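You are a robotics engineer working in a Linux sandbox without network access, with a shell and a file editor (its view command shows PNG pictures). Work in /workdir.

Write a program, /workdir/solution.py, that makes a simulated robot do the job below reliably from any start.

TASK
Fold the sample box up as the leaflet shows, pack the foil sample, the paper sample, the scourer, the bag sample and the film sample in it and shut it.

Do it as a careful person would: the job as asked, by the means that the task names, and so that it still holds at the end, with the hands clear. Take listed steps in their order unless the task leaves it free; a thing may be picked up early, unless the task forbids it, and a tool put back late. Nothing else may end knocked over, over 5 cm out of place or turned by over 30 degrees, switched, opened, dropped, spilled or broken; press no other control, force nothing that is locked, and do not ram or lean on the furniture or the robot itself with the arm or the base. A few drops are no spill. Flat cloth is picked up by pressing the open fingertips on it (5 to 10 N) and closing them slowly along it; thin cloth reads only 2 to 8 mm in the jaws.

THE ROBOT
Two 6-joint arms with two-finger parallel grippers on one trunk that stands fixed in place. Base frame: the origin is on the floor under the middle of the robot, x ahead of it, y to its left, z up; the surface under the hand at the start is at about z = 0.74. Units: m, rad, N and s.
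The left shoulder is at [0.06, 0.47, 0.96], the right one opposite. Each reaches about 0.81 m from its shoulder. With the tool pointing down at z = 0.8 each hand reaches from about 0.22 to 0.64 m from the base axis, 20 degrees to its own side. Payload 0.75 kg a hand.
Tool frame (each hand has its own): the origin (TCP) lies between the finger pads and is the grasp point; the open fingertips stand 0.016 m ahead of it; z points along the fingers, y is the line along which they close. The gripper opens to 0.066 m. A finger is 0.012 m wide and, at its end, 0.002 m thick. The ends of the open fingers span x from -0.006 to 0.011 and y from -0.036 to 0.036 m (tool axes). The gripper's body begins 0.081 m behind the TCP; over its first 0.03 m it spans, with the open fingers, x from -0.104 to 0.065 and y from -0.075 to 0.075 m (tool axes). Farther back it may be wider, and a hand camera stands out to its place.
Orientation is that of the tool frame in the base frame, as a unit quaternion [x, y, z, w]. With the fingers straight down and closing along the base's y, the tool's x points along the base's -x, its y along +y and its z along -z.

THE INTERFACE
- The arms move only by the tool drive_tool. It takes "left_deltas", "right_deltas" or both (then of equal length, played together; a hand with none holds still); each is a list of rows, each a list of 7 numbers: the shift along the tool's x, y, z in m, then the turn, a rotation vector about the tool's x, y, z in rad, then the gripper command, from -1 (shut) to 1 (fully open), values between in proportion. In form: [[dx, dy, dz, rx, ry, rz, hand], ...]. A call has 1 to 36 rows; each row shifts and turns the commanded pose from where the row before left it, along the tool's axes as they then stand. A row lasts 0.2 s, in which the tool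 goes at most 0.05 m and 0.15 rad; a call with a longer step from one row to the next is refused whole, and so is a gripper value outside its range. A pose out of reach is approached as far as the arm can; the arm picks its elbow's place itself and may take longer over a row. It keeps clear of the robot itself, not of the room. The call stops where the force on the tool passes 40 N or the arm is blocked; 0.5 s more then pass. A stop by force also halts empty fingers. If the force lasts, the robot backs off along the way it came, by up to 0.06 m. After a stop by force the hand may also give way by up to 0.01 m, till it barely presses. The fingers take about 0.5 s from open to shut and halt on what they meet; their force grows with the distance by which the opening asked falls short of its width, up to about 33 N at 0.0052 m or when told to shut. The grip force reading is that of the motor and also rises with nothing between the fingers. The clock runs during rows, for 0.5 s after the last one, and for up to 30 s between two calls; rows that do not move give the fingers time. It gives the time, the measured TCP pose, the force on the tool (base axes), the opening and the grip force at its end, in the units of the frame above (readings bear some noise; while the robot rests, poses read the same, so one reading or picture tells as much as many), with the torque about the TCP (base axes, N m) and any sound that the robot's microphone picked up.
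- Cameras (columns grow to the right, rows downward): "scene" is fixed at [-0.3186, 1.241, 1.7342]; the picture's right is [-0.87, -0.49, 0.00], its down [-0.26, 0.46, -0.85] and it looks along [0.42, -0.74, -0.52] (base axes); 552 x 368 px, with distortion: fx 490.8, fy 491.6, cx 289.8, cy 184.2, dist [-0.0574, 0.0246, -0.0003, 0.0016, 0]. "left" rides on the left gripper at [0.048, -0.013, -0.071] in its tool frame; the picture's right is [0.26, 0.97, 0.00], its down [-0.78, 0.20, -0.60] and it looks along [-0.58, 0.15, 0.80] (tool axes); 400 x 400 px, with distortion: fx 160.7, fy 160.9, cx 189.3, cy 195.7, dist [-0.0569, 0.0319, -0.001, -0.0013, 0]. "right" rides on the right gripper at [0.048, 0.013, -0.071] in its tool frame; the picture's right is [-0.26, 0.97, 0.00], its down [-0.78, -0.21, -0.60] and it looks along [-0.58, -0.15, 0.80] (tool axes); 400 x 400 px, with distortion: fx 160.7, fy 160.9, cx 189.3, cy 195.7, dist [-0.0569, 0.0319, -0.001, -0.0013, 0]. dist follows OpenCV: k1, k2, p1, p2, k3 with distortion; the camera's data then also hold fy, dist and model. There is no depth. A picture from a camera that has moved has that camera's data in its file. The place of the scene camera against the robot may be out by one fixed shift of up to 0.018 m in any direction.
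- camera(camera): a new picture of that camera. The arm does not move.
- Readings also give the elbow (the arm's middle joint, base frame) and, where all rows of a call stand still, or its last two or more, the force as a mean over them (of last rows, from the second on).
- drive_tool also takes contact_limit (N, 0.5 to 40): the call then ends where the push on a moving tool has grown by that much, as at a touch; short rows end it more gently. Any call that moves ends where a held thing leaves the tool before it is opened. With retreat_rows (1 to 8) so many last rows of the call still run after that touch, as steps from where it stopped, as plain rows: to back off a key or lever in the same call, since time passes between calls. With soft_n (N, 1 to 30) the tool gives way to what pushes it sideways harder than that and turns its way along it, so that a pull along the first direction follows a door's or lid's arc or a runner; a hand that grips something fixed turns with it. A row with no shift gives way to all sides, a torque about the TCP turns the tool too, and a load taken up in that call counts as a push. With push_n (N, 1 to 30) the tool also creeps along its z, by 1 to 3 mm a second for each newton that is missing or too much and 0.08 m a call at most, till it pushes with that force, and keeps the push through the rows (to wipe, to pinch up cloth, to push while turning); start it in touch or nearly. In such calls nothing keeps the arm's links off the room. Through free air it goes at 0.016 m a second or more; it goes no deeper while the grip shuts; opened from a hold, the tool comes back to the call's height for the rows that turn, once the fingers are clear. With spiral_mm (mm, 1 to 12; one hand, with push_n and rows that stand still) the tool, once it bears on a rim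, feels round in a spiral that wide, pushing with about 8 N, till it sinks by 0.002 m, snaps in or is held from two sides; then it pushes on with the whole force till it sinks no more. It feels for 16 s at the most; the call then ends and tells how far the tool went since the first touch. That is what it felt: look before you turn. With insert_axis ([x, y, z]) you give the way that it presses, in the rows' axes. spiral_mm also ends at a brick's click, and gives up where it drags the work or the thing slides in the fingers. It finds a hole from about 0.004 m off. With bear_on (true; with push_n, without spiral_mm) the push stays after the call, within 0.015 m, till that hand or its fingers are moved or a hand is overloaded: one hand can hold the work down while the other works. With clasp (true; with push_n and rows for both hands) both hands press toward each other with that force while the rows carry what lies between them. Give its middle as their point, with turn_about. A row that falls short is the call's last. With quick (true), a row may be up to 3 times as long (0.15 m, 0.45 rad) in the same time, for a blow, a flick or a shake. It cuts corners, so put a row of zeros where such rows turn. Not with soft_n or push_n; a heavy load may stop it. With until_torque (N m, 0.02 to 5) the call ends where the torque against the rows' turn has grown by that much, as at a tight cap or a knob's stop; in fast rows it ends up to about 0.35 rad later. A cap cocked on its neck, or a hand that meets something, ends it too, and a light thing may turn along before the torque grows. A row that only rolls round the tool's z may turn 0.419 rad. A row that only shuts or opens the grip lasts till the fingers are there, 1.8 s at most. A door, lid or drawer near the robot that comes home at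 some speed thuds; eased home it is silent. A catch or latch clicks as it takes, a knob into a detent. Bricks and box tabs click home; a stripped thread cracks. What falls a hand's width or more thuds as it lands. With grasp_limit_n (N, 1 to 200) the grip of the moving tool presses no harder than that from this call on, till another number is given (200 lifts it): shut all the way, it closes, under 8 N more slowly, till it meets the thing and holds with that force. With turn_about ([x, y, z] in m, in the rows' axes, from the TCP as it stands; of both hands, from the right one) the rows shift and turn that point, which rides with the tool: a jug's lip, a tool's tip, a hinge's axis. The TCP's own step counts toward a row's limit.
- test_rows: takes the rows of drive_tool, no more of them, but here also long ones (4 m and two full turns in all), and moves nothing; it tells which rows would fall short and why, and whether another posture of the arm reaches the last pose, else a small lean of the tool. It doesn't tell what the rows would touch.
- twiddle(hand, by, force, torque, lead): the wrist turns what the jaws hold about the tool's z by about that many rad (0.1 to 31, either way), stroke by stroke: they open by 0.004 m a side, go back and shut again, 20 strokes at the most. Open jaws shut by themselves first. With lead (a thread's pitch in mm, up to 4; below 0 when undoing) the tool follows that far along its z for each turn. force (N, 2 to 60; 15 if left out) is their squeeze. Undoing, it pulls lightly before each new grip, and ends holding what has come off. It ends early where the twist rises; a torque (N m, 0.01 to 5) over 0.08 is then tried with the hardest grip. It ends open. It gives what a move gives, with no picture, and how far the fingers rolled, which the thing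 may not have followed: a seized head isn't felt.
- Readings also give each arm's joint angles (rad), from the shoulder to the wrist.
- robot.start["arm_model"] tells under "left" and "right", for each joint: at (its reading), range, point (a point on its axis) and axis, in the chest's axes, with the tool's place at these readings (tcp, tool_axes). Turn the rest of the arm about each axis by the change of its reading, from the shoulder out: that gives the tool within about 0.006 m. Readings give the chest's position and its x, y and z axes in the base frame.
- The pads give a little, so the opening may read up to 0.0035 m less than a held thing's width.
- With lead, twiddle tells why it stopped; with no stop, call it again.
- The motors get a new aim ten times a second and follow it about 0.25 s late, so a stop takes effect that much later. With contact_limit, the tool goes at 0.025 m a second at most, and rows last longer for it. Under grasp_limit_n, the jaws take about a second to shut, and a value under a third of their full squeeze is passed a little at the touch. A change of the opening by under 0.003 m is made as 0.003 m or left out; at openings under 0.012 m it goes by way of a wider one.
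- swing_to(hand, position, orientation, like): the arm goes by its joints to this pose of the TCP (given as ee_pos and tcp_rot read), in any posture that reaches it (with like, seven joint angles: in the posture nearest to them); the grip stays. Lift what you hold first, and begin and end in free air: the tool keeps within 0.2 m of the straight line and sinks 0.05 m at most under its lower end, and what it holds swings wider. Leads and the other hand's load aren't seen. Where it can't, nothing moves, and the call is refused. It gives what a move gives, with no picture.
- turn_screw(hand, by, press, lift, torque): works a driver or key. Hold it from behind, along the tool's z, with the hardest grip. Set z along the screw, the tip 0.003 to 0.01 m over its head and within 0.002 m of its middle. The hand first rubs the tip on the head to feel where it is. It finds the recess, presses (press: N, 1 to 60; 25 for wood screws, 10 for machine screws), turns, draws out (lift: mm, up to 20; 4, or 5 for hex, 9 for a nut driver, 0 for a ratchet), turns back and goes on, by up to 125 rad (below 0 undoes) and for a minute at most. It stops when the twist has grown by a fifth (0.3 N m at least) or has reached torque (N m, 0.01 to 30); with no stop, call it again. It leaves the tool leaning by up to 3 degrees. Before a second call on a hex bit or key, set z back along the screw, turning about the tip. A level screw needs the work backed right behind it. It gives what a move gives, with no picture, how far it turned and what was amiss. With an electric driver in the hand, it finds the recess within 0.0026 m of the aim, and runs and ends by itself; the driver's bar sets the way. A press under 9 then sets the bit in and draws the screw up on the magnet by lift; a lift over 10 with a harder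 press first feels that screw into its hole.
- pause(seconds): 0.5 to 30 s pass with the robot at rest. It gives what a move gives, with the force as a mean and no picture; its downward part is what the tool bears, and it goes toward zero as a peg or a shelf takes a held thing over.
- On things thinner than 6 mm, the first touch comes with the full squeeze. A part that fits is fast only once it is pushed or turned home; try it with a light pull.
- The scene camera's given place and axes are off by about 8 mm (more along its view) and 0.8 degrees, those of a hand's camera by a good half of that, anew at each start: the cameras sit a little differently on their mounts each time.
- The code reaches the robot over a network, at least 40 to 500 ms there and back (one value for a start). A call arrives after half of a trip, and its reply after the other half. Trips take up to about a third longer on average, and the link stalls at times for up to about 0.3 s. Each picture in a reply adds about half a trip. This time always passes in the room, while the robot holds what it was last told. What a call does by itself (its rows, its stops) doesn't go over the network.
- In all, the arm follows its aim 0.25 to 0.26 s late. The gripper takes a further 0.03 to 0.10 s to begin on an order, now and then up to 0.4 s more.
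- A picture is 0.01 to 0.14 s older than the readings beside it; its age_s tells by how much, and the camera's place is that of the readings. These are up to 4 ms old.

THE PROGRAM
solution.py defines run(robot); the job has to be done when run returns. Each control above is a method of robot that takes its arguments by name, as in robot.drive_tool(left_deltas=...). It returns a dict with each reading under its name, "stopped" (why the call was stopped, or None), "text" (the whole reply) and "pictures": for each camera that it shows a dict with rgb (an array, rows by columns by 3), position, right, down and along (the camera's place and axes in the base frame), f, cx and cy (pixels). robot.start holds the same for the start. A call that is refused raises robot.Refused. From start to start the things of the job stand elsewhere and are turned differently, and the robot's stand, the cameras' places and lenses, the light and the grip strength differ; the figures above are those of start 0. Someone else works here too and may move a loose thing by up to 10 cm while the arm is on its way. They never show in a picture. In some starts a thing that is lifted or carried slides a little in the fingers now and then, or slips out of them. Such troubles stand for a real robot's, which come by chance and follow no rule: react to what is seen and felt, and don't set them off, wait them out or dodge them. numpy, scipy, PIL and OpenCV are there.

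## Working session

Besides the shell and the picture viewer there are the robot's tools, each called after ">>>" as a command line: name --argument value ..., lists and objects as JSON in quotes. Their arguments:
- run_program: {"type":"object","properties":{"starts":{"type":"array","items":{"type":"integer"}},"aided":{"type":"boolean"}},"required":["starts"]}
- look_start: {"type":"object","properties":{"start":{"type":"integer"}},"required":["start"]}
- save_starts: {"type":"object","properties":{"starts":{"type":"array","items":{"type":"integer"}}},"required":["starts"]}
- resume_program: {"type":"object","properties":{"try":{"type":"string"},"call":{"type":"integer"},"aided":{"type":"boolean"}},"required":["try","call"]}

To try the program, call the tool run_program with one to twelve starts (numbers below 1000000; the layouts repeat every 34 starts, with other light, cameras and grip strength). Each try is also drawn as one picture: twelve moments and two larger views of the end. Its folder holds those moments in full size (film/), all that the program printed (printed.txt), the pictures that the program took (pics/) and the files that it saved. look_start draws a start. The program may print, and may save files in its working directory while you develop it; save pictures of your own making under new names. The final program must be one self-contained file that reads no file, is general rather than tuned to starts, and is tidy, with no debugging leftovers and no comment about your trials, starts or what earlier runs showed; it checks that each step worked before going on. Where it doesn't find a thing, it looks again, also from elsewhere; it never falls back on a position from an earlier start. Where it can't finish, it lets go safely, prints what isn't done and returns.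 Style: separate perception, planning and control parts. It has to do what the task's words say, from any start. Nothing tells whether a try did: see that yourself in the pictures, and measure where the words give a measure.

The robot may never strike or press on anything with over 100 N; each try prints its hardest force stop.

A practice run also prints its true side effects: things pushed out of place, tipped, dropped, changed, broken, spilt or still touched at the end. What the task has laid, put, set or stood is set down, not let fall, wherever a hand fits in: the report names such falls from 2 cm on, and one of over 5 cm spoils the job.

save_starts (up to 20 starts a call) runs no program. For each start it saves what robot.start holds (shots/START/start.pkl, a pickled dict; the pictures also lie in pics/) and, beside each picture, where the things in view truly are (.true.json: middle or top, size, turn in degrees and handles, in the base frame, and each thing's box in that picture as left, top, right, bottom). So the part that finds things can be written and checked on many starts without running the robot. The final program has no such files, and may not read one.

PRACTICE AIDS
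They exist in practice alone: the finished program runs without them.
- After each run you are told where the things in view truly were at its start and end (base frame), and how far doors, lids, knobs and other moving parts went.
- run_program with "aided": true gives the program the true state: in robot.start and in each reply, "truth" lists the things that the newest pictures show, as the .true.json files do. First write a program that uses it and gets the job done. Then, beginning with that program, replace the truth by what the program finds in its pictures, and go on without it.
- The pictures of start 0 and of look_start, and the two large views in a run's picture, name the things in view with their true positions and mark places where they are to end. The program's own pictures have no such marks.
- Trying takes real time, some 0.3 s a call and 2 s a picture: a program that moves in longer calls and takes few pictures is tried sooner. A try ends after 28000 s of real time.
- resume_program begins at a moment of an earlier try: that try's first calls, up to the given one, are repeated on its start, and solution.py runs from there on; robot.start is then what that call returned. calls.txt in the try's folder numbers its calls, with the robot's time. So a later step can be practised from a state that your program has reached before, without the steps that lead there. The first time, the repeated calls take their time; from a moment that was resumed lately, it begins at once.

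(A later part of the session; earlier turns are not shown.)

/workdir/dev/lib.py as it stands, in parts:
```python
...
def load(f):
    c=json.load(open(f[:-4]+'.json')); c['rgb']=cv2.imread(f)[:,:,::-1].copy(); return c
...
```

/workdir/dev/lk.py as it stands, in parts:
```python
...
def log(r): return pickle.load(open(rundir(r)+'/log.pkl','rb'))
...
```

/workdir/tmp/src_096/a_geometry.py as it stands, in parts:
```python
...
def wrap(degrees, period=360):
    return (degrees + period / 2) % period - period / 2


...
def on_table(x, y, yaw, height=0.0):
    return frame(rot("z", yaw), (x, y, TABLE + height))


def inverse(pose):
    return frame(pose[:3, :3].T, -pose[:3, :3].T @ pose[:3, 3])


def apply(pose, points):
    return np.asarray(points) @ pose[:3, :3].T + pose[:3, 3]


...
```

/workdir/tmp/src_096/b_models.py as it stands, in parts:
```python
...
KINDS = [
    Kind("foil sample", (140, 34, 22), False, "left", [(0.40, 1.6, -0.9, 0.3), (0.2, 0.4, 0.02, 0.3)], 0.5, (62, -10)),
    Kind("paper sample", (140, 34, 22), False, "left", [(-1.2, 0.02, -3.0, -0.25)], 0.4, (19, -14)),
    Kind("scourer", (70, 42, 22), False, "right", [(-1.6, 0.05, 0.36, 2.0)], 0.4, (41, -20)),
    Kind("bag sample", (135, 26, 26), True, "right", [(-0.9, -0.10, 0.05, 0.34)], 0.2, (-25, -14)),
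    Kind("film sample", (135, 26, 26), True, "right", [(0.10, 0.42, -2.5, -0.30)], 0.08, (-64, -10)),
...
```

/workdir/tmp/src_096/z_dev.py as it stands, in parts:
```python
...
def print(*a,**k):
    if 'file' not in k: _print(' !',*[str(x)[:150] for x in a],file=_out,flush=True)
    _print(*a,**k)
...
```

```bash
cd /workdir && tail -32 runs/096_start61/out.txt; echo; tail -32 runs/096_start80/out.txt; echo; tail -12 runs/096_start59/out.txt; grep -n -B3 -A6 '!' runs/096_start51/out.txt; grep -n -B3 -A3 '!' runs/096_start61/out.txt | head -20
```

```text
  #532 t873 [431.6, 43.7, 0.8] e(-2 2 -0.2) a0.99 ~iw=90/98 f=58/54
13 #532 t873 raise the back wall
  #552 t911 [432.5, 42.7, 0.4] e(-2 3 0.4) a0.99 ~wt=90/81 ~iw=90/98 bw=17/17
14 #552 t911 place the box for packing
  #559 t920 [431.5, 43.8, 0.7] e(-4 3 0.7) a0.99 ~wt=90/81 ~iw=90/98
  #571 t940 [394.1, 32.3, 0.1] e(-3 3 0.1) a0.99 ~wt=90/79 ~iw=90/100
15 #571 t940 pack the foil sample
  #580 pick_up foil sample  g33.2
16 #590 t975 pack the paper sample
  #599 pick_up paper sample  g33.2
  #618 pick_up paper sample  g33.2
17 #628 t1044 pack the scourer
  #638 pick_up scourer  g41.1
18 #648 t1082 pack the bag sample
  #657 pick_up bag sample  g25.0
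19 #667 t1120 pack the film sample
  #677 pick_up film sample  g25.3
20 #687 t1163 shut the lid
  #691 t1166 [398.0, 31.3, -0.3] e(-2 2 -0.3) a0.97 ~wt=90/79 ~iw=90/100 ~nbe=99/91
  #722 t1219 [398.0, 31.3, -0.3] e(-5 -3 -0.3) a0.06 ~wt=90/79 bw=89/49 ld=91/41 ~f=88/55 ~nbe=99/89
 ! Backing off: the box does not look as it should
  #734 t1234 [398.0, 31.3, -0.3] e(-26 -8 -4.3) a0.11 ~wt=90/79 bw=89/18 ld=91/70 ~f=88/66 ~nbe=99/89
 ! Backing off: the box does not look as it should
  #746 t1249 [421.5, 41.3, 4.3] e(-3 2 0.3) a0.87 ~wt=90/79 bw=13/30 ld=65/35 ~f=88/55 ~nbe=99/89
  #751 t1255 [420.7, 42.2, 4.5] e(-3 3 0.5) a0.96 ~wt=90/79 ~iw=90/100 ~ld=65/27 ~f=88/51
  #763 t1274 [393.5, 33.0, 0.9] e(-3 3 -0.1) a0.73 ~wt=90/78 ~iw=90/102 ~ld=65/28 ~f=88/51
  #777 STOP stopped in row 7 (right hand): the force on the tool passed its limit at 40 N (the readings are from after the stop); the commande
 ! Backing off: stopped in row 7 (right hand): the force on the tool passed its limit at 40 N (the readings are from after the stop); the commanded pose is now the me
  #792 t1324 [393.5, 33.0, 0.9] e(-6 4 -0.1) a0.14 ~wt=90/78 bw=13/47 ld=65/44 ~f=88/55 ~nbe=99/89
 ! Backing off: the box does not look as it should
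FAILED the box does not look as it should
end #793 t1324 fw=90 wt=78 iw=102 bw=47 ld=44 f=55 fs=89 ffe=90 fbe=89 fw=89 ns=89 nfe=90 nbe=89 nw=90

6 #212 t286 place the blank for its near side
  #219 t293 [334.4, 23.6, 0.4] e(2 3 0.4) a0.98 
  #230 t309 [410.7, 28.6, -3.3] e(3 4 0.7) a0.99 
7 #230 t309 fold up the near side
  #247 t332 [416.8, 27.1, -4.3] e(3 4 0.7) a0.99 ns=15/17
  #263 t356 [418.6, 26.4, -4.8] e(4 4 0.2) a0.96 ns=80/82 nfe=-38/-34 nbe=-30/-34
  #277 t374 [418.0, 26.1, -4.8] e(3 4 0.2) a0.98 ns=91/91 nfe=-42/-38 nbe=-36/-38
8 #277 t374 fold in the near ears
  #281 t377 [417.5, 26.6, -4.6] e(2 5 0.4) a0.99 nfe=-38/-38
  #293 t400 [410.8, 29.3, -3.2] e(3 3 0.8) a0.99 ns=88/90 nfe=74/74
  #303 t413 [411.1, 29.6, -3.4] e(3 4 0.6) a0.99 ns=91/91 nfe=91/91
  #313 t426 [413.3, 27.1, -3.6] e(3 2 0.4) a0.98 nbe=-39/-38
  #325 t449 [407.0, 24.3, -4.6] e(4 2 0.4) a0.91 ns=89/91 nbe=74/75
  #335 t462 [408.2, 24.8, -3.8] e(3 2 1.2) a0.94 ns=90/92 nbe=90/91
9 #335 t462 raise the front wall
  #355 t490 [407.3, 19.8, -3.9] e(3 5 1.1) a0.99 iw=13/13
  #368 t512 [407.5, 18.9, -4.4] e(4 5 0.6) a0.98 iw=58/55
  #378 t527 [406.6, 17.3, -4.2] e(4 3 0.8) a0.96 fw=19/19 iw=56/55
10 #378 t527 roll the inner wall over and latch it
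  #387 STOP stopped in row 3 (left hand): the force on the tool passed its limit at 40 N (the readings are from after the stop); the commanded
 ! Backing off: stopped in row 3 (left hand): the force on the tool passed its limit at 40 N (the readings are from after the stop); the commanded pose is now the mea
  #402 t561 [406.7, 0.7, -6.4] e(3 3 0.6) a1.00 fw=49/49 iw=58/56
  #446 latch_front_wall 
  #451 t636 [386.5, -7.3, -16.8] e(6 10 1.2) a0.94 fw=53/50 ~wt=36/1 iw=35/66 ~ffe=95/89
  #465 STOP stopped in row 5 (left hand): the force on the tool passed its limit at 40 N (the readings are from after the stop); the commanded
 ! Backing off: stopped in row 5 (left hand): the force on the tool passed its limit at 40 N (the readings are from after the stop); the commanded pose is now the mea
  #480 t677 [387.5, -11.5, -17.7] e(5 8 0.3) a0.95 fw=53/50 ~wt=36/1 iw=35/70
  #492 STOP stopped in row 3 (left hand): the force on the tool passed its limit at 40 N (the readings are from after the stop); the commanded
 ! Backing off: stopped in row 3 (left hand): the force on the tool passed its limit at 40 N (the readings are from after the stop); the commanded pose is now the mea
  #507 t715 [387.8, -16.2, -18.3] e(4 5 0.7) a0.94 fw=48/50 ~wt=36/0 iw=34/68
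FAILED stopped in row 3 (left hand): the force on the tool passed its limit at 40 N (the readings are from after the stop); the commanded pose is now the measured one
end #508 t715 fw=50 wt=0 iw=68 bw=-0 ld=0 f=0 fs=84 ffe=92 fbe=90 fw=0 ns=91 nfe=91 nbe=90 nw=0

16 #555 t822 pack the paper sample
  #566 pick_up paper sample  g33.3
17 #576 t855 pack the scourer
  #586 pick_up scourer  g41.2
18 #596 t888 pack the bag sample
  #605 pick_up bag sample  g25.1
19 #615 t922 pack the film sample
  #624 pick_up film sample  g25.6
20 #634 t956 shut the lid
  #638 t961 [390.4, 27.3, -0.5] e(1 3 -0.5) a0.99 ~wt=90/78 ~iw=90/102
  #669 t1008 [390.7, 25.9, -0.3] e(3 4 0.7) a0.99 ~wt=90/80 bw=84/88 ld=92/90 ~fbe=95/90
end #670 t1010 fw=90 wt=80 iw=100 bw=88 ld=90 f=89 fs=89 ffe=90 fbe=90 fw=88 ns=89 nfe=90 nbe=89 nw=88
42-  #407 t586 [427.6, 14.7, -4.8] e(-1 -4 -0.8) a0.95 fw=23/22 iw=56/57
43-10 #407 t586 roll the inner wall over and latch it
44-  #416 STOP stopped in row 3 (left hand): the force on the tool passed its limit at 40 N (the readings are from after the stop); the commanded
45: ! Backing off: stopped in row 3 (left hand): the force on the tool passed its limit at 40 N (the readings are from after the stop); the commanded pose is now the mea
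46-  #431 t620 [427.8, 2.4, -6.3] e(-2 -7 -0.3) a0.99 fw=49/50 iw=59/57
47-  #442 STOP stopped in row 3 (left hand): the held thing left the tool; the commanded pose is now the measured one
48-  #456 heard: click, click
49-  #462 latch_front_wall 
50-  #467 t677 [428.2, -5.4, -6.8] e(-5 -5 -0.8) a0.99 fw=85/90 ~wt=90/82 ~iw=90/97
51-11 #467 t677 place the box for its lid
38-  #335 t537 [419.3, 18.6, -3.5] e(-1 4 0.5) a0.95 fw=21/20 iw=55/55
39-10 #335 t537 roll the inner wall over and latch it
40-  #345 STOP stopped in row 3 (left hand): the force on the tool passed its limit at 40 N (the readings are from after the stop); the commanded
41: ! Backing off: stopped in row 3 (left hand): the force on the tool passed its limit at 40 N (the readings are from after the stop); the commanded pose is now the mea
42-  #360 t577 [419.6, 2.0, -5.1] e(-1 3 -0.1) a0.97 fw=50/51 iw=58/56
43-  #371 STOP stopped in row 3 (left hand): the held thing left the tool; the commanded pose is now the measured one
44-  #374 STOP stopped in row 3 (left hand): the held thing left the tool; the commanded pose is now the measured one
--
76-20 #687 t1163 shut the lid
77-  #691 t1166 [398.0, 31.3, -0.3] e(-2 2 -0.3) a0.97 ~wt=90/79 ~iw=90/100 ~nbe=99/91
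78-  #722 t1219 [398.0, 31.3, -0.3] e(-5 -3 -0.3) a0.06 ~wt=90/79 bw=89/49 ld=91/41 ~f=88/55 ~nbe=99/89
79: ! Backing off: the box does not look as it should
80-  #734 t1234 [398.0, 31.3, -0.3] e(-26 -8 -4.3) a0.11 ~wt=90/79 bw=89/18 ld=91/70 ~f=88/66 ~nbe=99/89
81: ! Backing off: the box does not look as it should
82-  #746 t1249 [421.5, 41.3, 4.3] e(-3 2 0.3) a0.87 ~wt=90/79 bw=13/30 ld=65/35 ~f=88/55 ~nbe=99/89
83-  #751 t1255 [420.7, 42.2, 4.5] e(-3 3 0.5) a0.96 ~wt=90/79 ~iw=90/100 ~ld=65/27 ~f=88/51
84-  #763 t1274 [393.5, 33.0, 0.9] e(-3 3 -0.1) a0.73 ~wt=90/78 ~iw=90/102 ~ld=65/28 ~f=88/51
85-  #777 STOP stopped in row 7 (right hand): the force on the tool passed its limit at 40 N (the readings are from after the stop); the commande
86: ! Backing off: stopped in row 7 (right hand): the force on the tool passed its limit at 40 N (the readings are from after the stop); the commanded pose is now the me
87-  #792 t1324 [393.5, 33.0, 0.9] e(-6 4 -0.1) a0.14 ~wt=90/78 bw=13/47 ld=65/44 ~f=88/55 ~nbe=99/89
```

```bash
cd /workdir && cat dev/tr.py; python3 dev/tr.py 096_start57 708 736 lr bw,ld,f
```

```text
"""python3 dev/tr.py RUN A B HANDS(l|r|lr) part,part"""
exec(open('/workdir/dev/lk.py').read())
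import io,contextlib
AB={''.join(w[0] for w in n.split())+('d' if n=='lid' else ''):n for n in PANELS if n!='floor'}; AB['fw']='front wall'; AB['fwi']='far wing'; AB['nwi']='near wing'
f=io.StringIO()
with contextlib.redirect_stdout(f): trace(sys.argv[1],int(sys.argv[2]),int(sys.argv[3]),[h for h in HANDS if h[0] in sys.argv[4]],[AB[p] for p in sys.argv[5].split(',')] if len(sys.argv)>5 else ())
last=None
for l in f.getvalue().split('\n'):
    if ' dr ' in l:
        l=re.sub(r' dr t\d+','',l).replace('g66/0',''); b=re.search(r'\[.*?\]',l).group(0)
        print((l.replace(b,'') if b==last else l)[:130]); last=b
710 [390 30 -0.3]  l(0 77 85)g23/0 F(-9 7 8) r(-29 -360 215)g32/0 F(9 4 -1) 16 -1 53 
711   l(-3 76 72)g0/10 F(-8 5 9) r(-29 -360 215)g32/0 F(10 5 -1) 16 -1 53 
712   l(1 77 65)g0/10 F(-9 5 9) r(-29 -360 215)g32/0 F(9 4 -0) 16 -1 53 
713   l(1 77 63)g0/10 F(1 0 10) r(-30 -360 214)g32/0 F(8 5 -1) 16 -1 53 
715   l(1 77 63)g0/11 F(0 0 10) r(3 -283 20)g0/9 F(-9 -3 8) 16 -1 53 
716   l(0 78 62)g0/11 F(-0 -1 10) r(1 -112 92) F(-9 -10 6) 84 9 53 
717 [391 32 0.7]  l(2 76 62)g0/11 F(-0 3 12) r(4 -75 78)g65/0 F(-4 -13 -1) 90 39 53 
718 [396 44 1.7]  l(2 68 61)g0/10 F(-3 5 12) r(4 -79 83) F(-11 -25 20) 91 39 53 
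719 [391 57 0.7]  l(2 53 63)g0/11 F(7 -2 -11) r(3 -85 78) F(-5 -6 8) 91 38 53 
720 [390 59 0.7]  l(1 71 131)g0/11 F(-1 2 -10) r(2 -87 74)g66/1 F(-3 -8 12) 91 39 53 
721   l(0 43 98)g0/11 F(-9 6 8) r(2 -87 74)g66/1 F(-3 -8 11) 91 39 53 
722 [391 79 -0.3]  l(-0 24 73)g0/11 F(-10 3 8) r(1 -106 62) F(-11 -16 9) 91 38 53 
723   l(-1 58 77)g0/11 F(10 -5 -13) r(1 -105 61) F(-10 -13 10) 91 38 53 
724 [389 117 -1.3]  l(1 21 77)g0/11 F(9 -5 -13) r(-1 -145 43) F(-13 -14 3) 70 22 53 
725   l(0 21 78)g0/11 F(9 -5 -12) r(-2 -147 39) F(2 3 5) 69 22 53 
726   l(0 21 78)g0/11 F(8 -5 -12) r(-1 -146 44) F(14 16 -6) 69 22 53 
727   l(0 21 78)g0/11 F(6 -4 -11) r(0 -164 113) F(13 15 -4) 62 22 53 
728   l(-0 21 78)g0/11 F(6 -3 -10) r(3 -254 122) F(15 11 -3) 62 18 53 
729 [389 112 -1.3]  l(2 -4 73)g0/11 F(-9 7 8) r(3 -250 123) F(12 11 -3) 43 18 53 
730 [389 110 -0.3]  l(1 -5 63)g0/11 F(-9 6 9) r(-2 -248 123) F(11 9 -3) 43 18 53 
731   l(-4 1 45)g0/11 F(1 -0 11) r(-1 -249 124) F(10 8 -4) 43 18 53 
732   l(-3 -3 52)g0/11 F(-6 2 -0) r(-1 -249 124) F(9 8 -4) 43 18 53 
733   l(-2 -5 129)g0/11 F(11 -4 -11) r(-1 -249 123) F(9 7 -4) 43 18 53 
```

```bash
cd /workdir && python3 dev/tr.py 096_start61 692 720 lr bw,ld,f; python3 dev/tr.py 096_start63 615 646 lr bw,ld,f
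```

```text
694 [398 32 0.2]  l(2 77 86)g22/0 F(-10 6 7) r(-41 -362 213)g32/0 F(11 6 -1) 17 -1 54 
695   l(0 76 74)g0/8 F(-7 4 8) r(-41 -362 213)g32/0 F(10 6 -2) 17 -1 54 
696   l(1 77 63)g0/8 F(-10 4 10) r(-41 -362 214)g32/0 F(10 6 -1) 17 -1 54 
697   l(1 77 63)g0/8 F(2 1 13) r(-41 -362 214)g32/0 F(9 4 -2) 17 -1 54 
699   l(2 77 62)g0/8 F(2 1 12) r(-3 -282 29)g0/14 F(-12 -3 9) 17 -1 54 
700   l(2 77 62)g0/8 F(-0 0 12) r(-1 -112 94) F(-10 -10 6) 85 8 54 
701   l(2 77 63)g0/8 F(-0 0 12) r(2 -70 75) F(0 -4 -7) 90 45 54 
702   l(2 77 63)g0/8 F(-0 1 13) r(-0 -65 67) F(-11 -12 5) 90 61 54 
703   l(1 77 63)g0/7 F(1 -2 -6) r(-0 -64 67) F(-11 -11 6) 90 61 54 
704 [398 33 0.2]  l(-1 98 128)g0/8 F(-2 3 -9) r(-1 -65 67) F(-10 -11 5) 90 61 54 
705   l(2 72 99)g0/8 F(-10 9 8) r(-2 -65 65) F(-7 -9 5) 89 64 97 
706 [398 32 0.2]  l(5 79 72)g0/8 F(-9 10 9) r(-1 -61 61) F(-15 -19 9) 90 74 95 
707 [398 33 0.2]  l(2 106 78)g0/8 F(10 -5 -12) r(-1 -61 60) F(-13 -15 9) 90 73 95 
708 [400 37 0.2]  l(-1 102 77)g0/7 F(10 -5 -12) r(0 -61 61) F(-14 -18 14) 90 73 95 
709 [401 37 0.2]  l(-2 103 78)g0/8 F(9 -4 -10) r(-1 -61 61) F(-7 -8 17) 90 74 95 
710   l(-2 103 78)g0/8 F(8 -4 -10) r(-1 -62 61) F(12 11 3) 90 74 95 
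711 [400 37 0.2]  l(-1 103 79)g0/8 F(7 -4 -11) r(-4 -86 113) F(14 15 -5) 73 53 95 
712   l(-1 103 79)g0/8 F(6 -3 -10) r(-6 -175 126) F(15 11 -4) 73 41 55 
713   l(-2 71 72)g0/8 F(-9 5 7) r(-7 -175 126) F(14 12 -3) 73 41 55 
714   l(-1 71 64)g0/8 F(-9 4 9) r(-6 -175 126) F(13 10 -4) 73 41 55 
715   l(-1 72 61)g0/8 F(-2 -1 24) r(-6 -176 127) F(12 9 -4) 73 41 55 
716   l(-2 71 62)g0/8 F(-11 4 11) r(-6 -176 127) F(12 8 -5) 73 41 55 
717   l(-4 73 130)g0/8 F(10 -5 -10) r(-6 -176 127) F(10 8 -4) 73 41 55 
619 [393 27 -0.2]  l(-2 76 86)g25/0 F(-8 5 7) r(-34 -357 214)g32/0 F(10 5 -1) 16 -1 54 
620   l(-2 78 71)g0/9 F(-9 4 8) r(-34 -357 214)g32/0 F(9 5 -2) 16 -1 54 
621   l(-3 78 63)g0/9 F(-6 3 7) r(-34 -357 214)g32/0 F(9 5 -2) 16 -1 54 
622   l(-2 78 63)g0/9 F(0 1 13) r(-34 -357 214)g32/0 F(8 4 -2) 16 -1 54 
624   l(-3 77 63)g0/9 F(-1 1 13) r(-0 -282 28)g0/0 F(-8 -2 7) 16 -1 54 
625   l(-3 77 63)g0/9 F(-1 1 13) r(-2 -113 94) F(-8 -8 6) 84 9 54 
626 [393 28 -0.2]  l(-3 76 63)g0/9 F(-0 1 13) r(2 -72 75) F(2 -4 -7) 90 44 54 
627   l(-3 76 63)g0/9 F(-1 2 14) r(2 -64 68) F(-9 -12 5) 90 61 54 
628 [392 29 -0.2]  l(-2 74 65)g0/9 F(8 -2 -12) r(2 -64 68) F(-9 -11 4) 90 61 54 
629 [391 29 -0.2]  l(-2 97 132)g0/9 F(-2 2 -9) r(2 -64 68) F(-8 -8 4) 90 61 54 
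630 [392 29 -0.2]  l(4 73 98)g0/10 F(-8 11 7) r(1 -63 67) F(-8 -9 5) 90 62 101 
631   l(0 75 68)g0/9 F(-9 7 8) r(1 -61 59) F(-8 -11 8) 90 76 111 
632   l(-4 107 76)g0/9 F(10 -5 -12) r(1 -61 59) F(-2 -6 7) 90 76 97 
633 [392 31 -0.2]  l(-5 105 77)g0/8 F(8 -5 -12) r(0 -61 53)g66/1 F(-10 -13 5) 90 83 95 
634 [392 30 -0.2]  l(-5 106 77)g0/9 F(8 -5 -11) r(-0 -62 49) F(4 2 7) 88 90 89 
635 [391 30 -0.2]  l(-4 106 76)g0/10 F(7 -5 -11) r(-1 -61 49) F(14 14 -7) 88 90 89 
636   l(-4 106 77)g0/9 F(6 -3 -10) r(-1 -81 116) F(11 14 -5) 88 90 89 
637   l(-4 106 77)g0/9 F(6 -4 -10) r(-1 -170 126) F(13 10 -3) 88 90 89 
638   l(-2 72 71)g0/9 F(-7 6 8) r(-1 -171 126) F(12 10 -3) 88 90 89 
639   l(-1 74 66)g0/9 F(-9 3 9) r(-1 -171 127) F(10 9 -3) 88 92 88 
640   l(-1 74 62)g0/10 F(2 -0 21) r(-1 -171 126) F(11 9 -3) 88 93 86 
641   l(0 73 62)g0/9 F(-10 4 9) r(-1 -171 126) F(9 9 -4) 88 93 86 
642   l(-1 74 130)g0/10 F(11 -5 -10) r(-1 -171 127) F(8 9 -3) 88 93 86 
```

```bash
cd /workdir && cat dev/lk.py | head -60; cat > tmp/sides.py <<'E'
import pickle,glob,sys,numpy as np,re
for d in sorted(glob.glob('runs/09[456]_*')):
    try: log=pickle.load(open(d+'/log.pkl','rb'))
    except Exception as e: continue
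    out=open(d+'/out.txt').read()
    st={int(m[1]):int(m[2]) for m in re.finditer(r'^(\d+) #(\d+) t',out,re.M)}
    def at(n,name):
        e=[l for l in log if l[0]<=n][-1][4].get(name,{}); return e.get('now',np.nan)
    def mx(name): return max(l[4].get(name,{}).get('now',0) for l in log)
    s=''
    for name,k in (('left side',5),('right side',8)):
        s+=' | %s max %.0f rest %.1f @9 %.1f @11 %.1f @20 %.1f'%(name[0],mx(name),at(st.get(k,0) or 1,name),at(st.get(9,1),name),at(st.get(11,1),name),at(st.get(20,1)+4,name))
    s+=' | wings %.1f %.1f'%(at(st.get(20,1)+4,'left lid wing'),at(st.get(20,1)+4,'right lid wing'))
    print(d[5:8],d[14:],s)
E
python3 tmp/sides.py
```

```text
exec(open('/workdir/dev/lib.py').read())
def rundir(r): return sorted(glob.glob('/workdir/runs/%s*'%r))[-1]
def looks(r): return pickle.load(open(rundir(r)+'/looks.pkl','rb'))
def log(r): return pickle.load(open(rundir(r)+'/log.pkl','rb'))
def view_of(l): return View(l['picture'],l['camera'],l['hue'])
NAMES={n:n.replace('far','left').replace('near','right').replace('wing','lid wing').replace('flap','lid flap') for n in PANELS}
def true_angles(l): return {n:l['truth'][m]['now'] for n,m in NAMES.items() if m in l['truth'] and 'now' in l['truth'][m]}
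def tbox(l,off=(2,7.7,.6)):
    b=l['truth']['sample box']; return Box(np.array([b['centre'][0]*1000,b['centre'][1]*1000,wrap(b['yaw']+180)])+off,true_angles(l))
def draw_all(l,box,k=2,crop=None,alledges=False):
    v=view_of(l); o=v.outline(box.shape,box.frames()); im=cv2.resize(l['picture']['rgb'],None,fx=k,fy=k,interpolation=cv2.INTER_CUBIC)
    inner,outer=(sample_at(v.card,o.pixels+j*o.normals) for j in (-3,3))
    if alledges:
        for p in v.project(box.shape.placed(box.frames())): cv2.circle(im,(int((p[0]+.5)*k),int((p[1]+.5)*k)),0,(0,0,255),-1)
    for p,i,u in zip(o.pixels,inner,outer): cv2.circle(im,(int((p[0]+.5)*k),int((p[1]+.5)*k)),1,(0,255,0) if i>.5 and u<.5 else (255,0,0) if i<.4 or u>.6 else (255,255,0),-1)
    return im if crop is None else im[:crop*k]
class _U(pickle.Unpickler):
    def persistent_load(s,p): return None if p=='robot' else KINDS[p] if isinstance(p,int) else globals()[p]
def state(r,n=None):
    fs=sorted(glob.glob(rundir(r)+'/state_*.pkl'),key=lambda f:int(f.split('_')[-1][:-4]))
    if not fs: return state(*re.findall(r"\('(\d+_start\d+)', ?(\d+)\)",open(rundir(r)+'/solution.py').read())[0][:1])
    return _U(open(fs[-1] if n is None else rundir(r)+'/state_%d.pkl'%n,'rb')).load()[0]
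def trace(r,a,b,hands=HANDS,parts=(),off=None):
    job=state(r); G=log(r); L=looks(r)
    off=gauge(r) if off is None else off
    for n,c,k,rep,T in G:
        if a<=n<=b and 'time' in rep:
            box=tbox(dict(truth=T),off); s=''
            for h in hands:
                q=np.delete(np.array(rep[h+'_joint angles']),2); p=apply(inverse(box.pose)@job.arms[h].true_pose(q),[4,0,16])
                s+=' %s(%.0f %.0f %.0f)g%.0f/%.0f F(%.0f %.0f %.0f)'%(h[0],*p,rep[h+'_finger_gap']*1000,rep[h+'_grasp_force'],*rep[h+'_ft_force'])
            print(n,c[:2],'t%.0f'%rep['time'],'[%.0f %.0f %.1f]'%tuple(box.place),s,*['%.0f'%box.angles[p] for p in parts],rep['stopped'] or '')
def gauge(r):
    e=np.array([[float(x) for x in m] for m in re.findall(r' e\((\S+) (\S+) (\S+)\)',open(rundir(r)+'/out.txt').read())]); return np.median(e,0) if len(e) else np.zeros(3)
094 34  | l max 160 rest 88.6 @9 88.9 @11 89.9 @20 89.9 | r max 159 rest 83.5 @9 84.4 @11 89.8 @20 89.0 | wings 89.6 88.1
094 37  | l max 160 rest 89.0 @9 89.3 @11 nan @20 0.0 | r max 160 rest 88.3 @9 89.2 @11 nan @20 0.0 | wings 0.0 0.0
094 40  | l max 160 rest 85.4 @9 85.8 @11 nan @20 nan | r max 148 rest 84.3 @9 84.9 @11 0.0 @20 0.0 | wings 0.0 0.0
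094 44  | l max 160 rest 87.8 @9 88.3 @11 90.0 @20 90.0 | r max 160 rest 83.3 @9 84.2 @11 90.0 @20 89.9 | wings 89.7 88.5
094 47  | l max 160 rest 86.8 @9 86.8 @11 0.0 @20 0.0 | r max 161 rest 89.5 @9 82.6 @11 0.0 @20 0.0 | wings 0.0 0.0
094 55  | l max 160 rest 88.6 @9 85.3 @11 89.9 @20 89.9 | r max 160 rest 84.9 @9 85.8 @11 89.9 @20 89.8 | wings 90.4 89.2
095 69  | l max 149 rest 83.3 @9 83.3 @11 89.1 @20 89.1 | r max 160 rest 90.7 @9 91.6 @11 90.3 @20 90.3 | wings 86.9 88.7
095 72  | l max 160 rest 86.5 @9 84.7 @11 89.1 @20 89.1 | r max 160 rest 82.3 @9 83.2 @11 89.1 @20 89.1 | wings 88.7 87.0
095 75  | l max 149 rest 84.9 @9 84.9 @11 nan @20 0.0 | r max 158 rest 83.6 @9 84.5 @11 0.0 @20 0.0 | wings 0.0 0.0
095 77  | l max 153 rest 85.2 @9 85.6 @11 89.0 @20 89.0 | r max 160 rest 82.9 @9 83.1 @11 89.0 @20 89.0 | wings 88.9 90.2
095 79  | l max 156 rest 86.6 @9 86.9 @11 89.9 @20 89.7 | r max 160 rest 89.9 @9 90.9 @11 91.0 @20 90.9 | wings 88.6 90.0
095 80  | l max 150 rest 83.6 @9 84.0 @11 89.0 @20 nan | r max 160 rest 81.8 @9 82.6 @11 89.0 @20 0.0 | wings 0.0 0.0
095 84  | l max 148 rest 82.9 @9 81.3 @11 89.2 @20 89.2 | r max 160 rest 89.9 @9 90.7 @11 91.0 @20 90.9 | wings 89.3 90.0
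095 90  | l max 150 rest 83.7 @9 84.0 @11 89.1 @20 89.0 | r max 160 rest 82.7 @9 82.3 @11 89.1 @20 89.0 | wings 89.4 87.5
095 94  | l max 149 rest 85.2 @9 85.5 @11 89.0 @20 89.0 | r max 161 rest 84.7 @9 85.7 @11 89.0 @20 89.0 | wings 90.1 87.6
095 96  | l max 152 rest 86.5 @9 87.0 @11 89.9 @20 89.9 | r max 160 rest 84.9 @9 85.8 @11 89.9 @20 89.8 | wings 89.2 89.2
096 49  | l max 155 rest 87.3 @9 87.5 @11 88.9 @20 88.8 | r max 160 rest 84.7 @9 85.7 @11 88.9 @20 88.8 | wings 89.6 88.3
096 51  | l max 149 rest 83.4 @9 83.4 @11 88.9 @20 88.8 | r max 161 rest 82.9 @9 83.8 @11 88.9 @20 88.8 | wings 89.0 86.7
096 52  | l max 154 rest 87.8 @9 88.3 @11 90.3 @20 90.3 | r max 160 rest 85.6 @9 86.5 @11 90.1 @20 90.0 | wings 90.5 89.8
096 53  | l max 155 rest 85.2 @9 85.7 @11 88.8 @20 88.8 | r max 160 rest 84.6 @9 85.5 @11 88.8 @20 88.8 | wings 89.0 87.8
096 54  | l max 149 rest 84.0 @9 84.2 @11 88.9 @20 88.8 | r max 161 rest 84.4 @9 85.3 @11 88.9 @20 88.8 | wings 89.5 89.8
096 57  | l max 152 rest 85.3 @9 85.7 @11 89.0 @20 89.0 | r max 160 rest 91.3 @9 91.9 @11 91.4 @20 91.3 | wings 89.3 87.9
096 58  | l max 150 rest 84.0 @9 84.3 @11 88.9 @20 88.8 | r max 161 rest 84.0 @9 84.9 @11 88.9 @20 88.8 | wings 89.2 89.7
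096 59  | l max 150 rest 83.0 @9 83.3 @11 88.9 @20 88.9 | r max 160 rest 85.3 @9 86.2 @11 88.9 @20 88.9 | wings 88.5 87.1
096 61  | l max 148 rest 83.4 @9 83.7 @11 89.0 @20 88.9 | r max 160 rest 83.4 @9 84.3 @11 89.0 @20 88.9 | wings 88.7 89.7
096 63  | l max 149 rest 83.6 @9 83.9 @11 89.1 @20 89.0 | r max 160 rest 86.3 @9 87.3 @11 89.1 @20 89.0 | wings 89.3 89.8
096 75  | l max 149 rest 84.7 @9 85.0 @11 90.0 @20 90.0 | r max 159 rest 83.8 @9 84.7 @11 90.0 @20 90.0 | wings 88.9 85.4
096 80  | l max 150 rest 83.4 @9 83.7 @11 nan @20 nan | r max 159 rest 90.9 @9 91.8 @11 0.0 @20 0.0 | wings 0.0 0.0
```

```bash
cd /workdir && python3 dev/tr.py 096_start59 655 668 lr bw,ld,f,wt; python3 - <<'E'
exec(open('/workdir/dev/lk.py').read())
for r in sorted(glob.glob('runs/09[56]_*')):
    G=pickle.load(open(r+'/log.pkl','rb')); T=G[-1][4]
    if T.get('lid',{}).get('now',0)<80: continue
    b=T['sample box']; B=on_table(b['centre'][0]*1000,b['centre'][1]*1000,wrap(b['yaw']+180))
    s=''
    for k in KINDS:
        t=T[k.name]; p=apply(inverse(B),np.array(t['centre'])*1000); yaw=wrap(t['yaw']-b['yaw']-90,180)
        s+=' %s(%.0f %.0f %.1f %.0f)'%(k.name[:2],*p,yaw)
    print(r[5:],s,'ld %.1f f %.1f bw %.1f'%(T['lid']['now'],T['lid flap']['now'],T['back wall']['now']))
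E
```

```text
655 [392 30 -0.8]  l(-5 105 78)g0/16 F(9 -5 -12) r(-1 -62 52) F(-9 -13 7) 87 86 91 78 
656   l(-6 105 79)g0/16 F(7 -6 -12) r(-1 -61 50) F(5 4 8) 87 89 90 78 
657   l(-6 105 79)g0/15 F(8 -5 -11) r(-2 -62 49) F(12 15 -6) 87 89 90 78 
658   l(-6 105 79)g0/16 F(6 -4 -10) r(-3 -83 116) F(8 10 -5) 87 89 90 78 
659   l(-6 105 79)g0/15 F(5 -4 -10) r(0 -171 127) F(13 10 -2) 87 89 90 78 
660 [392 27 -0.8]  l(-5 75 72)g0/16 F(-9 6 8) r(0 -170 127) F(12 12 -3) 87 89 90 78 
661   l(-2 78 63)g0/15 F(-10 4 8) r(0 -169 128) F(12 9 -2) 88 89 90 78 
662   l(-2 78 63)g0/15 F(2 1 23) r(0 -169 128) F(11 10 -3) 87 90 89 80 
663 [392 26 -0.8]  l(-1 79 63)g0/16 F(-4 2 8) r(-0 -169 127) F(10 9 -3) 88 90 89 80 
664   l(-0 79 129)g0/15 F(11 -4 -10) r(-0 -169 128) F(9 8 -4) 88 90 89 80 
095_start69  fo(65 -7 14.0 0) pa(19 6 14.0 0) sc(40 -20 36.0 0) ba(-26 1 16.0 0) fi(-66 -8 16.0 -1) ld 90.8 f 87.7 bw 87.6
095_start72  fo(61 -5 14.0 -1) pa(15 -3 14.0 0) sc(37 -20 36.0 0) ba(-27 -6 16.0 0) fi(-68 -2 16.0 0) ld 92.7 f 85.9 bw 87.7
095_start77  fo(64 -2 14.0 0) pa(17 -5 14.0 1) sc(41 -16 36.0 0) ba(-27 -6 16.0 0) fi(-66 -3 16.0 0) ld 92.5 f 86.1 bw 87.9
095_start79  fo(65 -6 14.0 0) pa(19 4 14.0 1) sc(41 -16 36.0 -1) ba(-24 -1 16.0 -1) fi(-65 -1 16.0 0) ld 92.2 f 86.4 bw 87.7
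095_start84  fo(65 -2 14.0 0) pa(19 -3 14.0 0) sc(37 -16 36.0 0) ba(-25 -0 16.0 0) fi(-66 -0 16.0 -1) ld 92.8 f 85.8 bw 87.7
095_start90  fo(69 -3 14.0 0) pa(21 3 14.0 2) sc(44 -23 36.0 0) ba(-24 -6 16.0 1) fi(-64 -2 16.0 1) ld 92.0 f 86.5 bw 87.7
095_start94  fo(65 1 14.0 1) pa(20 -9 14.0 0) sc(39 -19 36.0 0) ba(-25 -5 16.0 1) fi(-64 -3 16.0 0) ld 92.6 f 86.0 bw 87.7
095_start96  fo(64 -10 14.0 -1) pa(17 -4 14.0 0) sc(37 -17 36.0 0) ba(-29 -4 16.0 0) fi(-68 -3 16.0 0) ld 92.8 f 85.7 bw 87.7
096_start49  fo(68 -12 14.0 -2) pa(19 -13 14.0 0) sc(40 -19 36.0 0) ba(-27 -19 16.0 -1) fi(-65 -12 16.0 0) ld 92.5 f 86.1 bw 87.7
096_start51  fo(63 -12 14.0 0) pa(18 -13 14.0 0) sc(39 -18 36.0 -1) ba(-27 -11 16.0 0) fi(-67 -9 16.0 0) ld 92.0 f 86.6 bw 87.7
096_start52  fo(62 -10 14.0 -1) pa(18 -11 14.0 0) sc(38 -17 36.0 0) ba(-27 -10 16.0 0) fi(-68 -5 16.0 0) ld 93.0 f 85.5 bw 87.7
096_start53  fo(61 -9 14.0 -1) pa(17 -10 14.0 0) sc(38 -22 36.0 -1) ba(-26 -8 16.0 -1) fi(-64 -5 16.0 -1) ld 92.2 f 86.3 bw 87.7
096_start54  fo(65 -11 14.0 0) pa(18 -12 14.0 0) sc(39 -22 36.0 0) ba(-27 -16 16.0 0) fi(-66 -11 16.0 0) ld 92.6 f 86.0 bw 87.7
096_start58  fo(64 -9 14.0 0) pa(19 -14 14.0 1) sc(37 -24 36.0 0) ba(-22 -15 16.0 -1) fi(-65 -11 16.0 0) ld 92.1 f 86.5 bw 87.9
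096_start59  fo(65 -10 14.0 1) pa(20 -14 14.0 0) sc(38 -20 36.0 0) ba(-27 -11 16.0 0) fi(-65 -9 16.0 -1) ld 89.5 f 88.9 bw 87.5
096_start63  fo(64 -10 14.0 0) pa(20 -17 14.0 0) sc(37 -18 36.0 -1) ba(-25 -9 16.0 -1) fi(-66 -2 16.0 -1) ld 92.7 f 85.9 bw 87.7
096_start75  fo(63 -8 14.0 0) pa(16 -9 14.0 0) sc(38 -19 36.0 -1) ba(-27 -10 16.0 -1) fi(-66 -4 16.0 0) ld 93.1 f 85.4 bw 87.7
```

```bash
cd /workdir && python3 dev/tr.py 096_start61 716 780 r bw,ld,f | grep -v '^7[3-6]. ' | head -30; python3 - <<'E'
import pickle
G=pickle.load(open('/workdir/runs/096_start61/log.pkl','rb'))
for n,c,k,rep,T in G:
    if 717<=n<=778: print(n,c[:2],k.get('hand') or k.get('camera') or [x[0] for x in k if 'deltas' in x][:2], '%.0f %.0f'%(T['back wall']['now'],T['lid']['now']),end=' | ')
E
```

```text
716 [400 37 0.2]  r(-6 -176 127) F(12 8 -5) 73 41 55 
717   r(-6 -176 127) F(10 8 -4) 73 41 55 
723 [401 37 0.2]  r(-6 -139 186) F(8 9 -1) 49 41 55 
724   r(-7 -140 190) F(-0 1 -9) 49 41 55 
770   r(-1 -282 17)g22/0 F(-11 -2 8) 30 28 51 
771 [395 33 1.2]  r(-1 -110 94) F(-11 -8 7) 60 50 51 
772   r(-2 -65 85)g65/0 F(-5 -4 0) 88 55 51 
773   r(-1 -58 78)g64/0 F(-15 -11 17) 90 66 51 
774   r(-2 -57 79)g64/0 F(-14 -12 18) 90 67 51 
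775   r(-1 -57 79)g64/0 F(-13 -11 18) 90 68 51 
776   r(-0 -58 79)g64/0 F(-11 -9 18) 89 76 81 
777 [397 32 0.2]  r(-0 -56 74) F(-0 -1 2) 86 79 78 stopped in row 7 (right hand): the force on the tool passed its limit at 40 N (
778 [397 32 1.2]  r(-0 -57 74) F(0 -0 1) 86 78 74 
779   r(-0 -57 74)g65/0 F(0 -0 4) 88 69 55 
780   r(0 -54 76) F(2 2 -1) 89 65 55 
717 dr ['l'] 73 41 | 718 sw left 48 41 | 719 sw right 60 46 | 720 ca right 59 46 | 721 sw right 49 41 | 722 ca right 49 41 | 723 dr ['r'] 49 41 | 724 dr ['r'] 49 41 | 725 sw right 49 41 | 726 sw left 49 41 | 727 ca left 49 41 | 728 sw left 49 41 | 729 ca left 49 41 | 730 sw left 49 41 | 731 sw right 52 47 | 732 ca right 52 47 | 733 sw right 18 70 | 734 ca right 18 70 | 735 dr ['r'] 18 70 | 736 dr ['r'] 24 63 | 737 sw right 24 38 | 738 sw left 24 38 | 739 ca left 24 38 | 740 sw left 24 38 | 741 ca left 24 38 | 742 sw left 24 38 | 743 sw right 31 38 | 744 ca right 31 38 | 745 sw right 30 35 | 746 ca right 30 35 | 747 sw right 30 27 | 748 sw left 30 27 | 749 ca left 30 27 | 750 sw left 30 27 | 751 ca left 30 27 | 752 sw left 30 27 | 753 dr ['l'] 30 27 | 754 dr ['l'] 30 27 | 755 dr ['l'] 30 27 | 756 dr ['l'] 30 27 | 757 dr ['l'] 30 27 | 758 dr ['l'] 30 27 | 759 dr ['l'] 30 27 | 760 sw left 30 28 | 761 ca left 30 28 | 762 sw left 30 28 | 763 ca left 30 28 | 764 sw left 30 28 | 765 dr ['l'] 30 28 | 766 dr ['l'] 30 28 | 767 dr ['l'] 30 28 | 768 dr ['l'] 30 28 | 769 sw right 30 28 | 770 dr ['r'] 30 28 | 771 dr ['r'] 60 50 | 772 dr ['r'] 88 55 | 773 dr ['r'] 90 66 | 774 dr ['l'] 90 67 | 775 dr ['l'] 90 68 | 776 dr ['l'] 89 76 | 777 dr ['l', 'r'] 86 79 | 778 dr ['l'] 86 78 | 
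```

```bash
cd /workdir && python3 dev/tr.py 096_start80 379 388 l fw,wt,iw; echo; python3 dev/tr.py 096_start51 408 417 l fw,wt,iw; echo;  python3 dev/tr.py 096_start61 336 346 l fw,wt,iw; grep -A1 '^10 ' runs/096_start{49,52,53}/out.txt
```

```text
380 [406 16 -4.4]  l(54 128 17) F(-16 12 4) 19 1 55 
381   l(57 81 65) F(20 -9 -8) 68 1 55 
382   l(56 74 81) F(4 -1 4) 84 1 55 
383   l(56 72 70)g52/0 F(-18 13 10) 84 3 69 
384   l(53 73 47)g54/2 F(-12 9 10) 81 8 95 
385   l(53 69 43)g53/9 F(-5 2 18) 84 7 96 
386   l(55 69 39)g50/6 F(-3 -1 22) 91 8 98 
387 [408 12 -5.4]  l(55 72 45)g38/11 F(14 -8 4) 91 5 102 stopped in row 3 (left hand): the force on the tool passed its limit at 4
388   l(55 71 45)g52/0 F(-1 3 0) 90 6 94 

409 [427 14 -4.7]  l(56 126 22) F(-16 11 5) 22 1 57 
410   l(58 81 65) F(20 -8 -7) 69 1 57 
411   l(55 76 76) F(4 -0 2) 83 1 57 
412   l(53 71 62)g53/0 F(-14 12 5) 86 4 76 
413   l(53 71 47)g54/1 F(-14 10 7) 85 7 94 
414   l(54 69 44)g53/7 F(-1 -0 16) 88 7 94 
415   l(55 69 40)g50/9 F(-3 4 24) 92 5 97 
416 [428 13 -5.7]  l(55 70 43)g45/16 F(11 -5 2) 91 5 98 stopped in row 3 (left hand): the force on the tool passed its limit at 40
417   l(56 68 47)g59/0 F(10 -5 -1) 89 5 91 

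337 [418 18 -3.8]  l(56 125 16) F(-16 12 5) 20 1 55 
338 [418 17 -3.8]  l(58 82 69)g66/1 F(20 -9 -9) 68 1 55 
339   l(56 77 79) F(2 -0 4) 81 1 55 
340   l(54 75 60)g53/0 F(-16 11 4) 80 5 83 
341   l(53 73 47)g54/1 F(-13 10 8) 81 7 96 
342   l(53 69 43)g54/7 F(-6 3 16) 84 7 96 
343   l(54 66 39)g51/11 F(-5 3 22) 91 7 98 
344   l(56 67 41)g46/17 F(-26 16 26) 91 7 100 
345 [420 15 -3.8]  l(56 69 44)g41/16 F(14 -6 6) 91 6 102 stopped in row 3 (left hand): the force on the tool passed its limit at 4
346 [421 12 -4.8]  l(54 71 46)g55/0 F(-7 4 -1) 90 6 95 
runs/096_start49/out.txt:10 #395 t696 roll the inner wall over and latch it
runs/096_start49/out.txt-  #421 heard: click, click
--
runs/096_start52/out.txt:10 #382 t713 roll the inner wall over and latch it
runs/096_start52/out.txt-  #389 STOP stopped in row 3 (left hand): the held thing left the tool; the commanded pose is now the measured one
--
runs/096_start53/out.txt:10 #369 t519 roll the inner wall over and latch it
runs/096_start53/out.txt-  #377 STOP stopped in row 3 (left hand): the held thing left the tool; the commanded pose is now the measured one
```

```bash
cd /workdir && for r in 49 54 59 63 58; do n=$(grep '^10 ' runs/096_start$r/out.txt | sed 's/10 #\([0-9]*\).*/\1/'); echo "== $r"; python3 dev/tr.py 096_start$r $((n+4)) $((n+12)) l fw,wt,iw,fs,ns,ffe,nfe | cut -c1-100; done; python3 dev/tr.py 096_start80 384 387 l fw,wt,iw,fs,ns,ffe,nfe;  python3 dev/tr.py 096_start61 341 345 l fw,wt,iw,fs,ns,ffe,nfe
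```

```text
== 49
399 [419 17 -2.0]  l(57 73 81) F(4 -0 4) 86 1 60 83 86 92 92 
400   l(57 70 70)g53/0 F(-15 11 11) 88 2 66 83 86 92 92 
401   l(53 73 42)g53/0 F(-17 11 6) 83 7 101 84 86 94 92 
402   l(52 72 31)g51/1 F(-9 5 8) 85 8 112 87 86 91 92 
403   l(53 72 23)g48/2 F(6 -4 8) 87 9 120 87 87 89 92 
404   l(54 76 20)g33/2 F(-19 13 6) 90 10 134 88 88 90 92 
405 [420 17 -3.0]  l(52 86 14)g8/25 F(-24 20 3) 90 58 121 89 89 90 92 
406   l(53 86 14)g8/25 F(-20 19 4) 90 58 121 89 89 90 92 
407 [420 16 -3.0]  l(53 87 15)g8/26 F(-17 16 4) 90 59 121 89 89 90 90 
== 54
377 [419 15 -3.8]  l(56 77 77)g66/1 F(4 0 3) 81 1 54 81 85 94 94 
378 [419 15 -4.8]  l(55 73 70)g53/0 F(-16 13 12) 86 3 67 81 85 94 94 
379   l(52 74 44)g54/2 F(-12 8 9) 84 8 95 81 85 98 94 
380   l(52 71 42)g52/8 F(-0 -0 17) 86 7 97 83 85 101 94 
381   l(55 71 40)g48/6 F(2 -0 2) 91 9 98 86 85 109 94 stopped in row 3 (left hand): the held thing l
382   l(55 71 40)g47/5 F(2 -1 2) 91 9 98 86 85 108 94 
383   l(55 70 39)g47/5 F(-13 8 16) 91 9 99 87 85 108 94 
384   l(57 76 25)g34/3 F(8 -4 2) 90 12 128 86 86 90 94 stopped in row 3 (left hand): the held thing 
385   l(57 76 25)g34/3 F(7 -3 2) 90 12 128 86 86 90 94 
== 59
365 [412 18 -3.8]  l(55 73 80) F(3 0 4) 87 1 58 80 86 90 90 
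366 [412 17 -3.8]  l(54 70 70)g53/0 F(-16 12 11) 88 2 66 80 86 90 90 
367   l(52 73 45)g55/1 F(-10 8 8) 85 6 94 80 86 93 90 
368   l(53 71 42)g49/25 F(-1 1 1) 86 2 104 82 86 93 90 stopped in row 3 (left hand): the held thing 
369 [413 17 -3.8]  l(54 73 42)g52/0 F(-2 2 0) 85 6 101 83 86 91 90 
370   l(54 72 41)g52/1 F(4 -2 5) 85 6 100 83 86 90 90 
371 [412 17 -3.8]  l(56 71 32)g47/1 F(3 -0 8) 89 8 110 84 86 90 90 
372 [413 16 -3.8]  l(56 74 30)g35/3 F(-15 12 8) 90 11 121 84 86 90 90 
373 [413 15 -4.8]  l(56 85 28)g12/23 F(-4 4 10) 90 49 124 87 87 90 90 
== 63
342 [416 17 -5.2]  l(56 75 77)g66/1 F(2 1 3) 83 1 59 80 87 91 91 
343   l(56 71 69)g53/0 F(-15 12 11) 87 1 67 80 87 91 91 
344   l(54 72 45)g56/2 F(-10 8 8) 84 1 94 80 87 95 91 
345   l(55 70 43)g53/8 F(-9 5 18) 86 1 97 81 87 97 91 
346 [418 16 -6.2]  l(54 75 39)g40/4 F(-4 4 0) 89 1 109 86 87 95 95 stopped in row 3 (left hand): the
347 [417 14 -6.2]  l(55 76 39)g48/0 F(-2 3 1) 86 1 105 84 87 91 91 
348   l(55 75 31)g48/2 F(2 -0 8) 89 1 113 84 87 90 91 
349   l(54 75 28)g34/2 F(-16 14 6) 90 1 127 85 87 90 91 
350 [417 13 -6.2]  l(56 86 23)g11/19 F(-19 17 8) 90 1 124 87 88 90 90 
== 58
413 [423 18 -4.3]  l(57 75 80) F(3 -0 4) 83 1 58 80 85 92 91 
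414   l(57 72 70)g52/0 F(-16 12 11) 85 3 69 80 85 92 91 
415   l(55 72 46)g56/1 F(-1 2 9) 84 7 95 81 85 96 91 
416   l(55 70 44)g53/8 F(6 -4 18) 85 6 97 82 85 98 91 
417   l(56 69 41)g51/15 F(0 1 28) 88 4 101 83 85 101 91 
418 [424 18 -4.3]  l(53 74 17)g34/3 F(-2 0 1) 90 20 126 86 86 90 91 stopped in row 3 (left hand): th
419 [423 17 -4.3]  l(54 75 17)g34/4 F(-1 0 0) 90 20 126 86 86 90 91 
420   l(54 76 17)g34/3 F(0 -1 4) 90 20 127 86 86 90 91 
421 [424 17 -4.3]  l(53 86 13)g8/28 F(-9 7 4) 90 57 122 88 88 90 91 
384 [406 16 -4.4]  l(53 73 47)g54/2 F(-12 9 10) 81 8 95 81 92 98 90 
385   l(53 69 43)g53/9 F(-5 2 18) 84 7 96 82 92 103 90 
386   l(55 69 39)g50/6 F(-3 -1 22) 91 8 98 86 91 112 90 
387 [408 12 -5.4]  l(55 72 45)g38/11 F(14 -8 4) 91 5 102 88 91 111 90 stopped in row 3 (left hand): the force on the tool passed i
341 [418 17 -3.8]  l(53 73 47)g54/1 F(-13 10 8) 81 7 96 82 84 103 91 
342   l(53 69 43)g54/7 F(-6 3 16) 84 7 96 83 84 109 91 
343   l(54 66 39)g51/11 F(-5 3 22) 91 7 98 88 84 120 91 
344   l(56 67 41)g46/17 F(-26 16 26) 91 7 100 90 84 119 91 
345 [420 15 -3.8]  l(56 69 44)g41/16 F(14 -6 6) 91 6 102 91 84 118 91 stopped in row 3 (left hand): the force on the tool passed i
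```

```bash
cd /workdir && python3 - <<'E'
import pickle,re
for r in ('59','63','49','80'):
    d='/workdir/runs/096_start'+r
    G=pickle.load(open(d+'/log.pkl','rb')); out=open(d+'/out.txt').read()
    st={int(m[1]):int(m[2]) for m in re.finditer(r'^(\d+) #(\d+) t',out,re.M)}
    print(r,{k:st[k] for k in range(4,11)}); last=None
    for n,c,k,rep,T in G:
        if st[4]<n<st[10]+8:
            v=T.get('left side',{}).get('now')
            if v is not None and (last is None or abs(v-last)>0.9): print('%d:%.0f'%(n,v),end=' '); last=v
    print()
E
python3 dev/tr.py 096_start59 351 365 l fw,iw,fs,ffe
```

```text
59 {4: 115, 5: 150, 6: 208, 7: 226, 8: 260, 9: 318, 10: 361}
116:0 124:18 125:35 126:44 127:18 140:58 141:134 142:139 143:143 144:146 145:150 146:83 158:82 159:88 161:83 170:80 171:87 172:83 191:90 193:84 202:80 203:86 204:84 364:80 368:82 
63 {4: 90, 5: 127, 6: 185, 7: 203, 8: 237, 9: 295, 10: 338}
91:0 100:18 101:35 102:44 103:18 117:57 118:134 119:140 120:144 121:147 122:149 123:84 136:89 138:84 147:81 148:88 149:84 167:86 168:89 170:84 179:81 180:88 181:84 341:80 345:81 
49 {4: 108, 5: 143, 6: 201, 7: 230, 8: 295, 9: 353, 10: 395}
109:0 117:19 118:36 119:45 120:19 133:56 134:135 135:140 136:144 137:148 138:155 139:87 151:81 152:89 154:88 163:85 164:89 165:88 183:84 184:89 186:88 195:85 196:89 215:88 398:83 402:87 
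80 {4: 89, 5: 154, 6: 212, 7: 230, 8: 277, 9: 335, 10: 378}
90:0 98:1 113:19 114:11 144:52 145:135 146:140 147:143 148:147 149:150 150:83 163:89 165:84 174:81 175:88 176:84 195:89 197:84 206:81 207:87 208:84 381:80 384:81 385:82 
353 [412 18 -2.8]  l(2 170 35)g48/0 F(-10 6 5) 1 58 83 90 
354   l(3 165 30)g21/0 F(-12 5 4) 1 58 83 90 
355 [412 18 -3.8]  l(-3 117 81)g2/15 F(-16 21 0) 50 57 83 90 
356   l(-4 142 62) F(14 -13 -5) 21 58 83 90 
357   l(-3 153 99) F(14 -12 -5) 21 58 83 90 
363   l(55 126 20) F(-14 10 5) 21 58 83 92 
364   l(57 82 65) F(20 -7 -8) 69 58 80 90 
365   l(55 73 80) F(3 0 4) 87 58 80 90 
```

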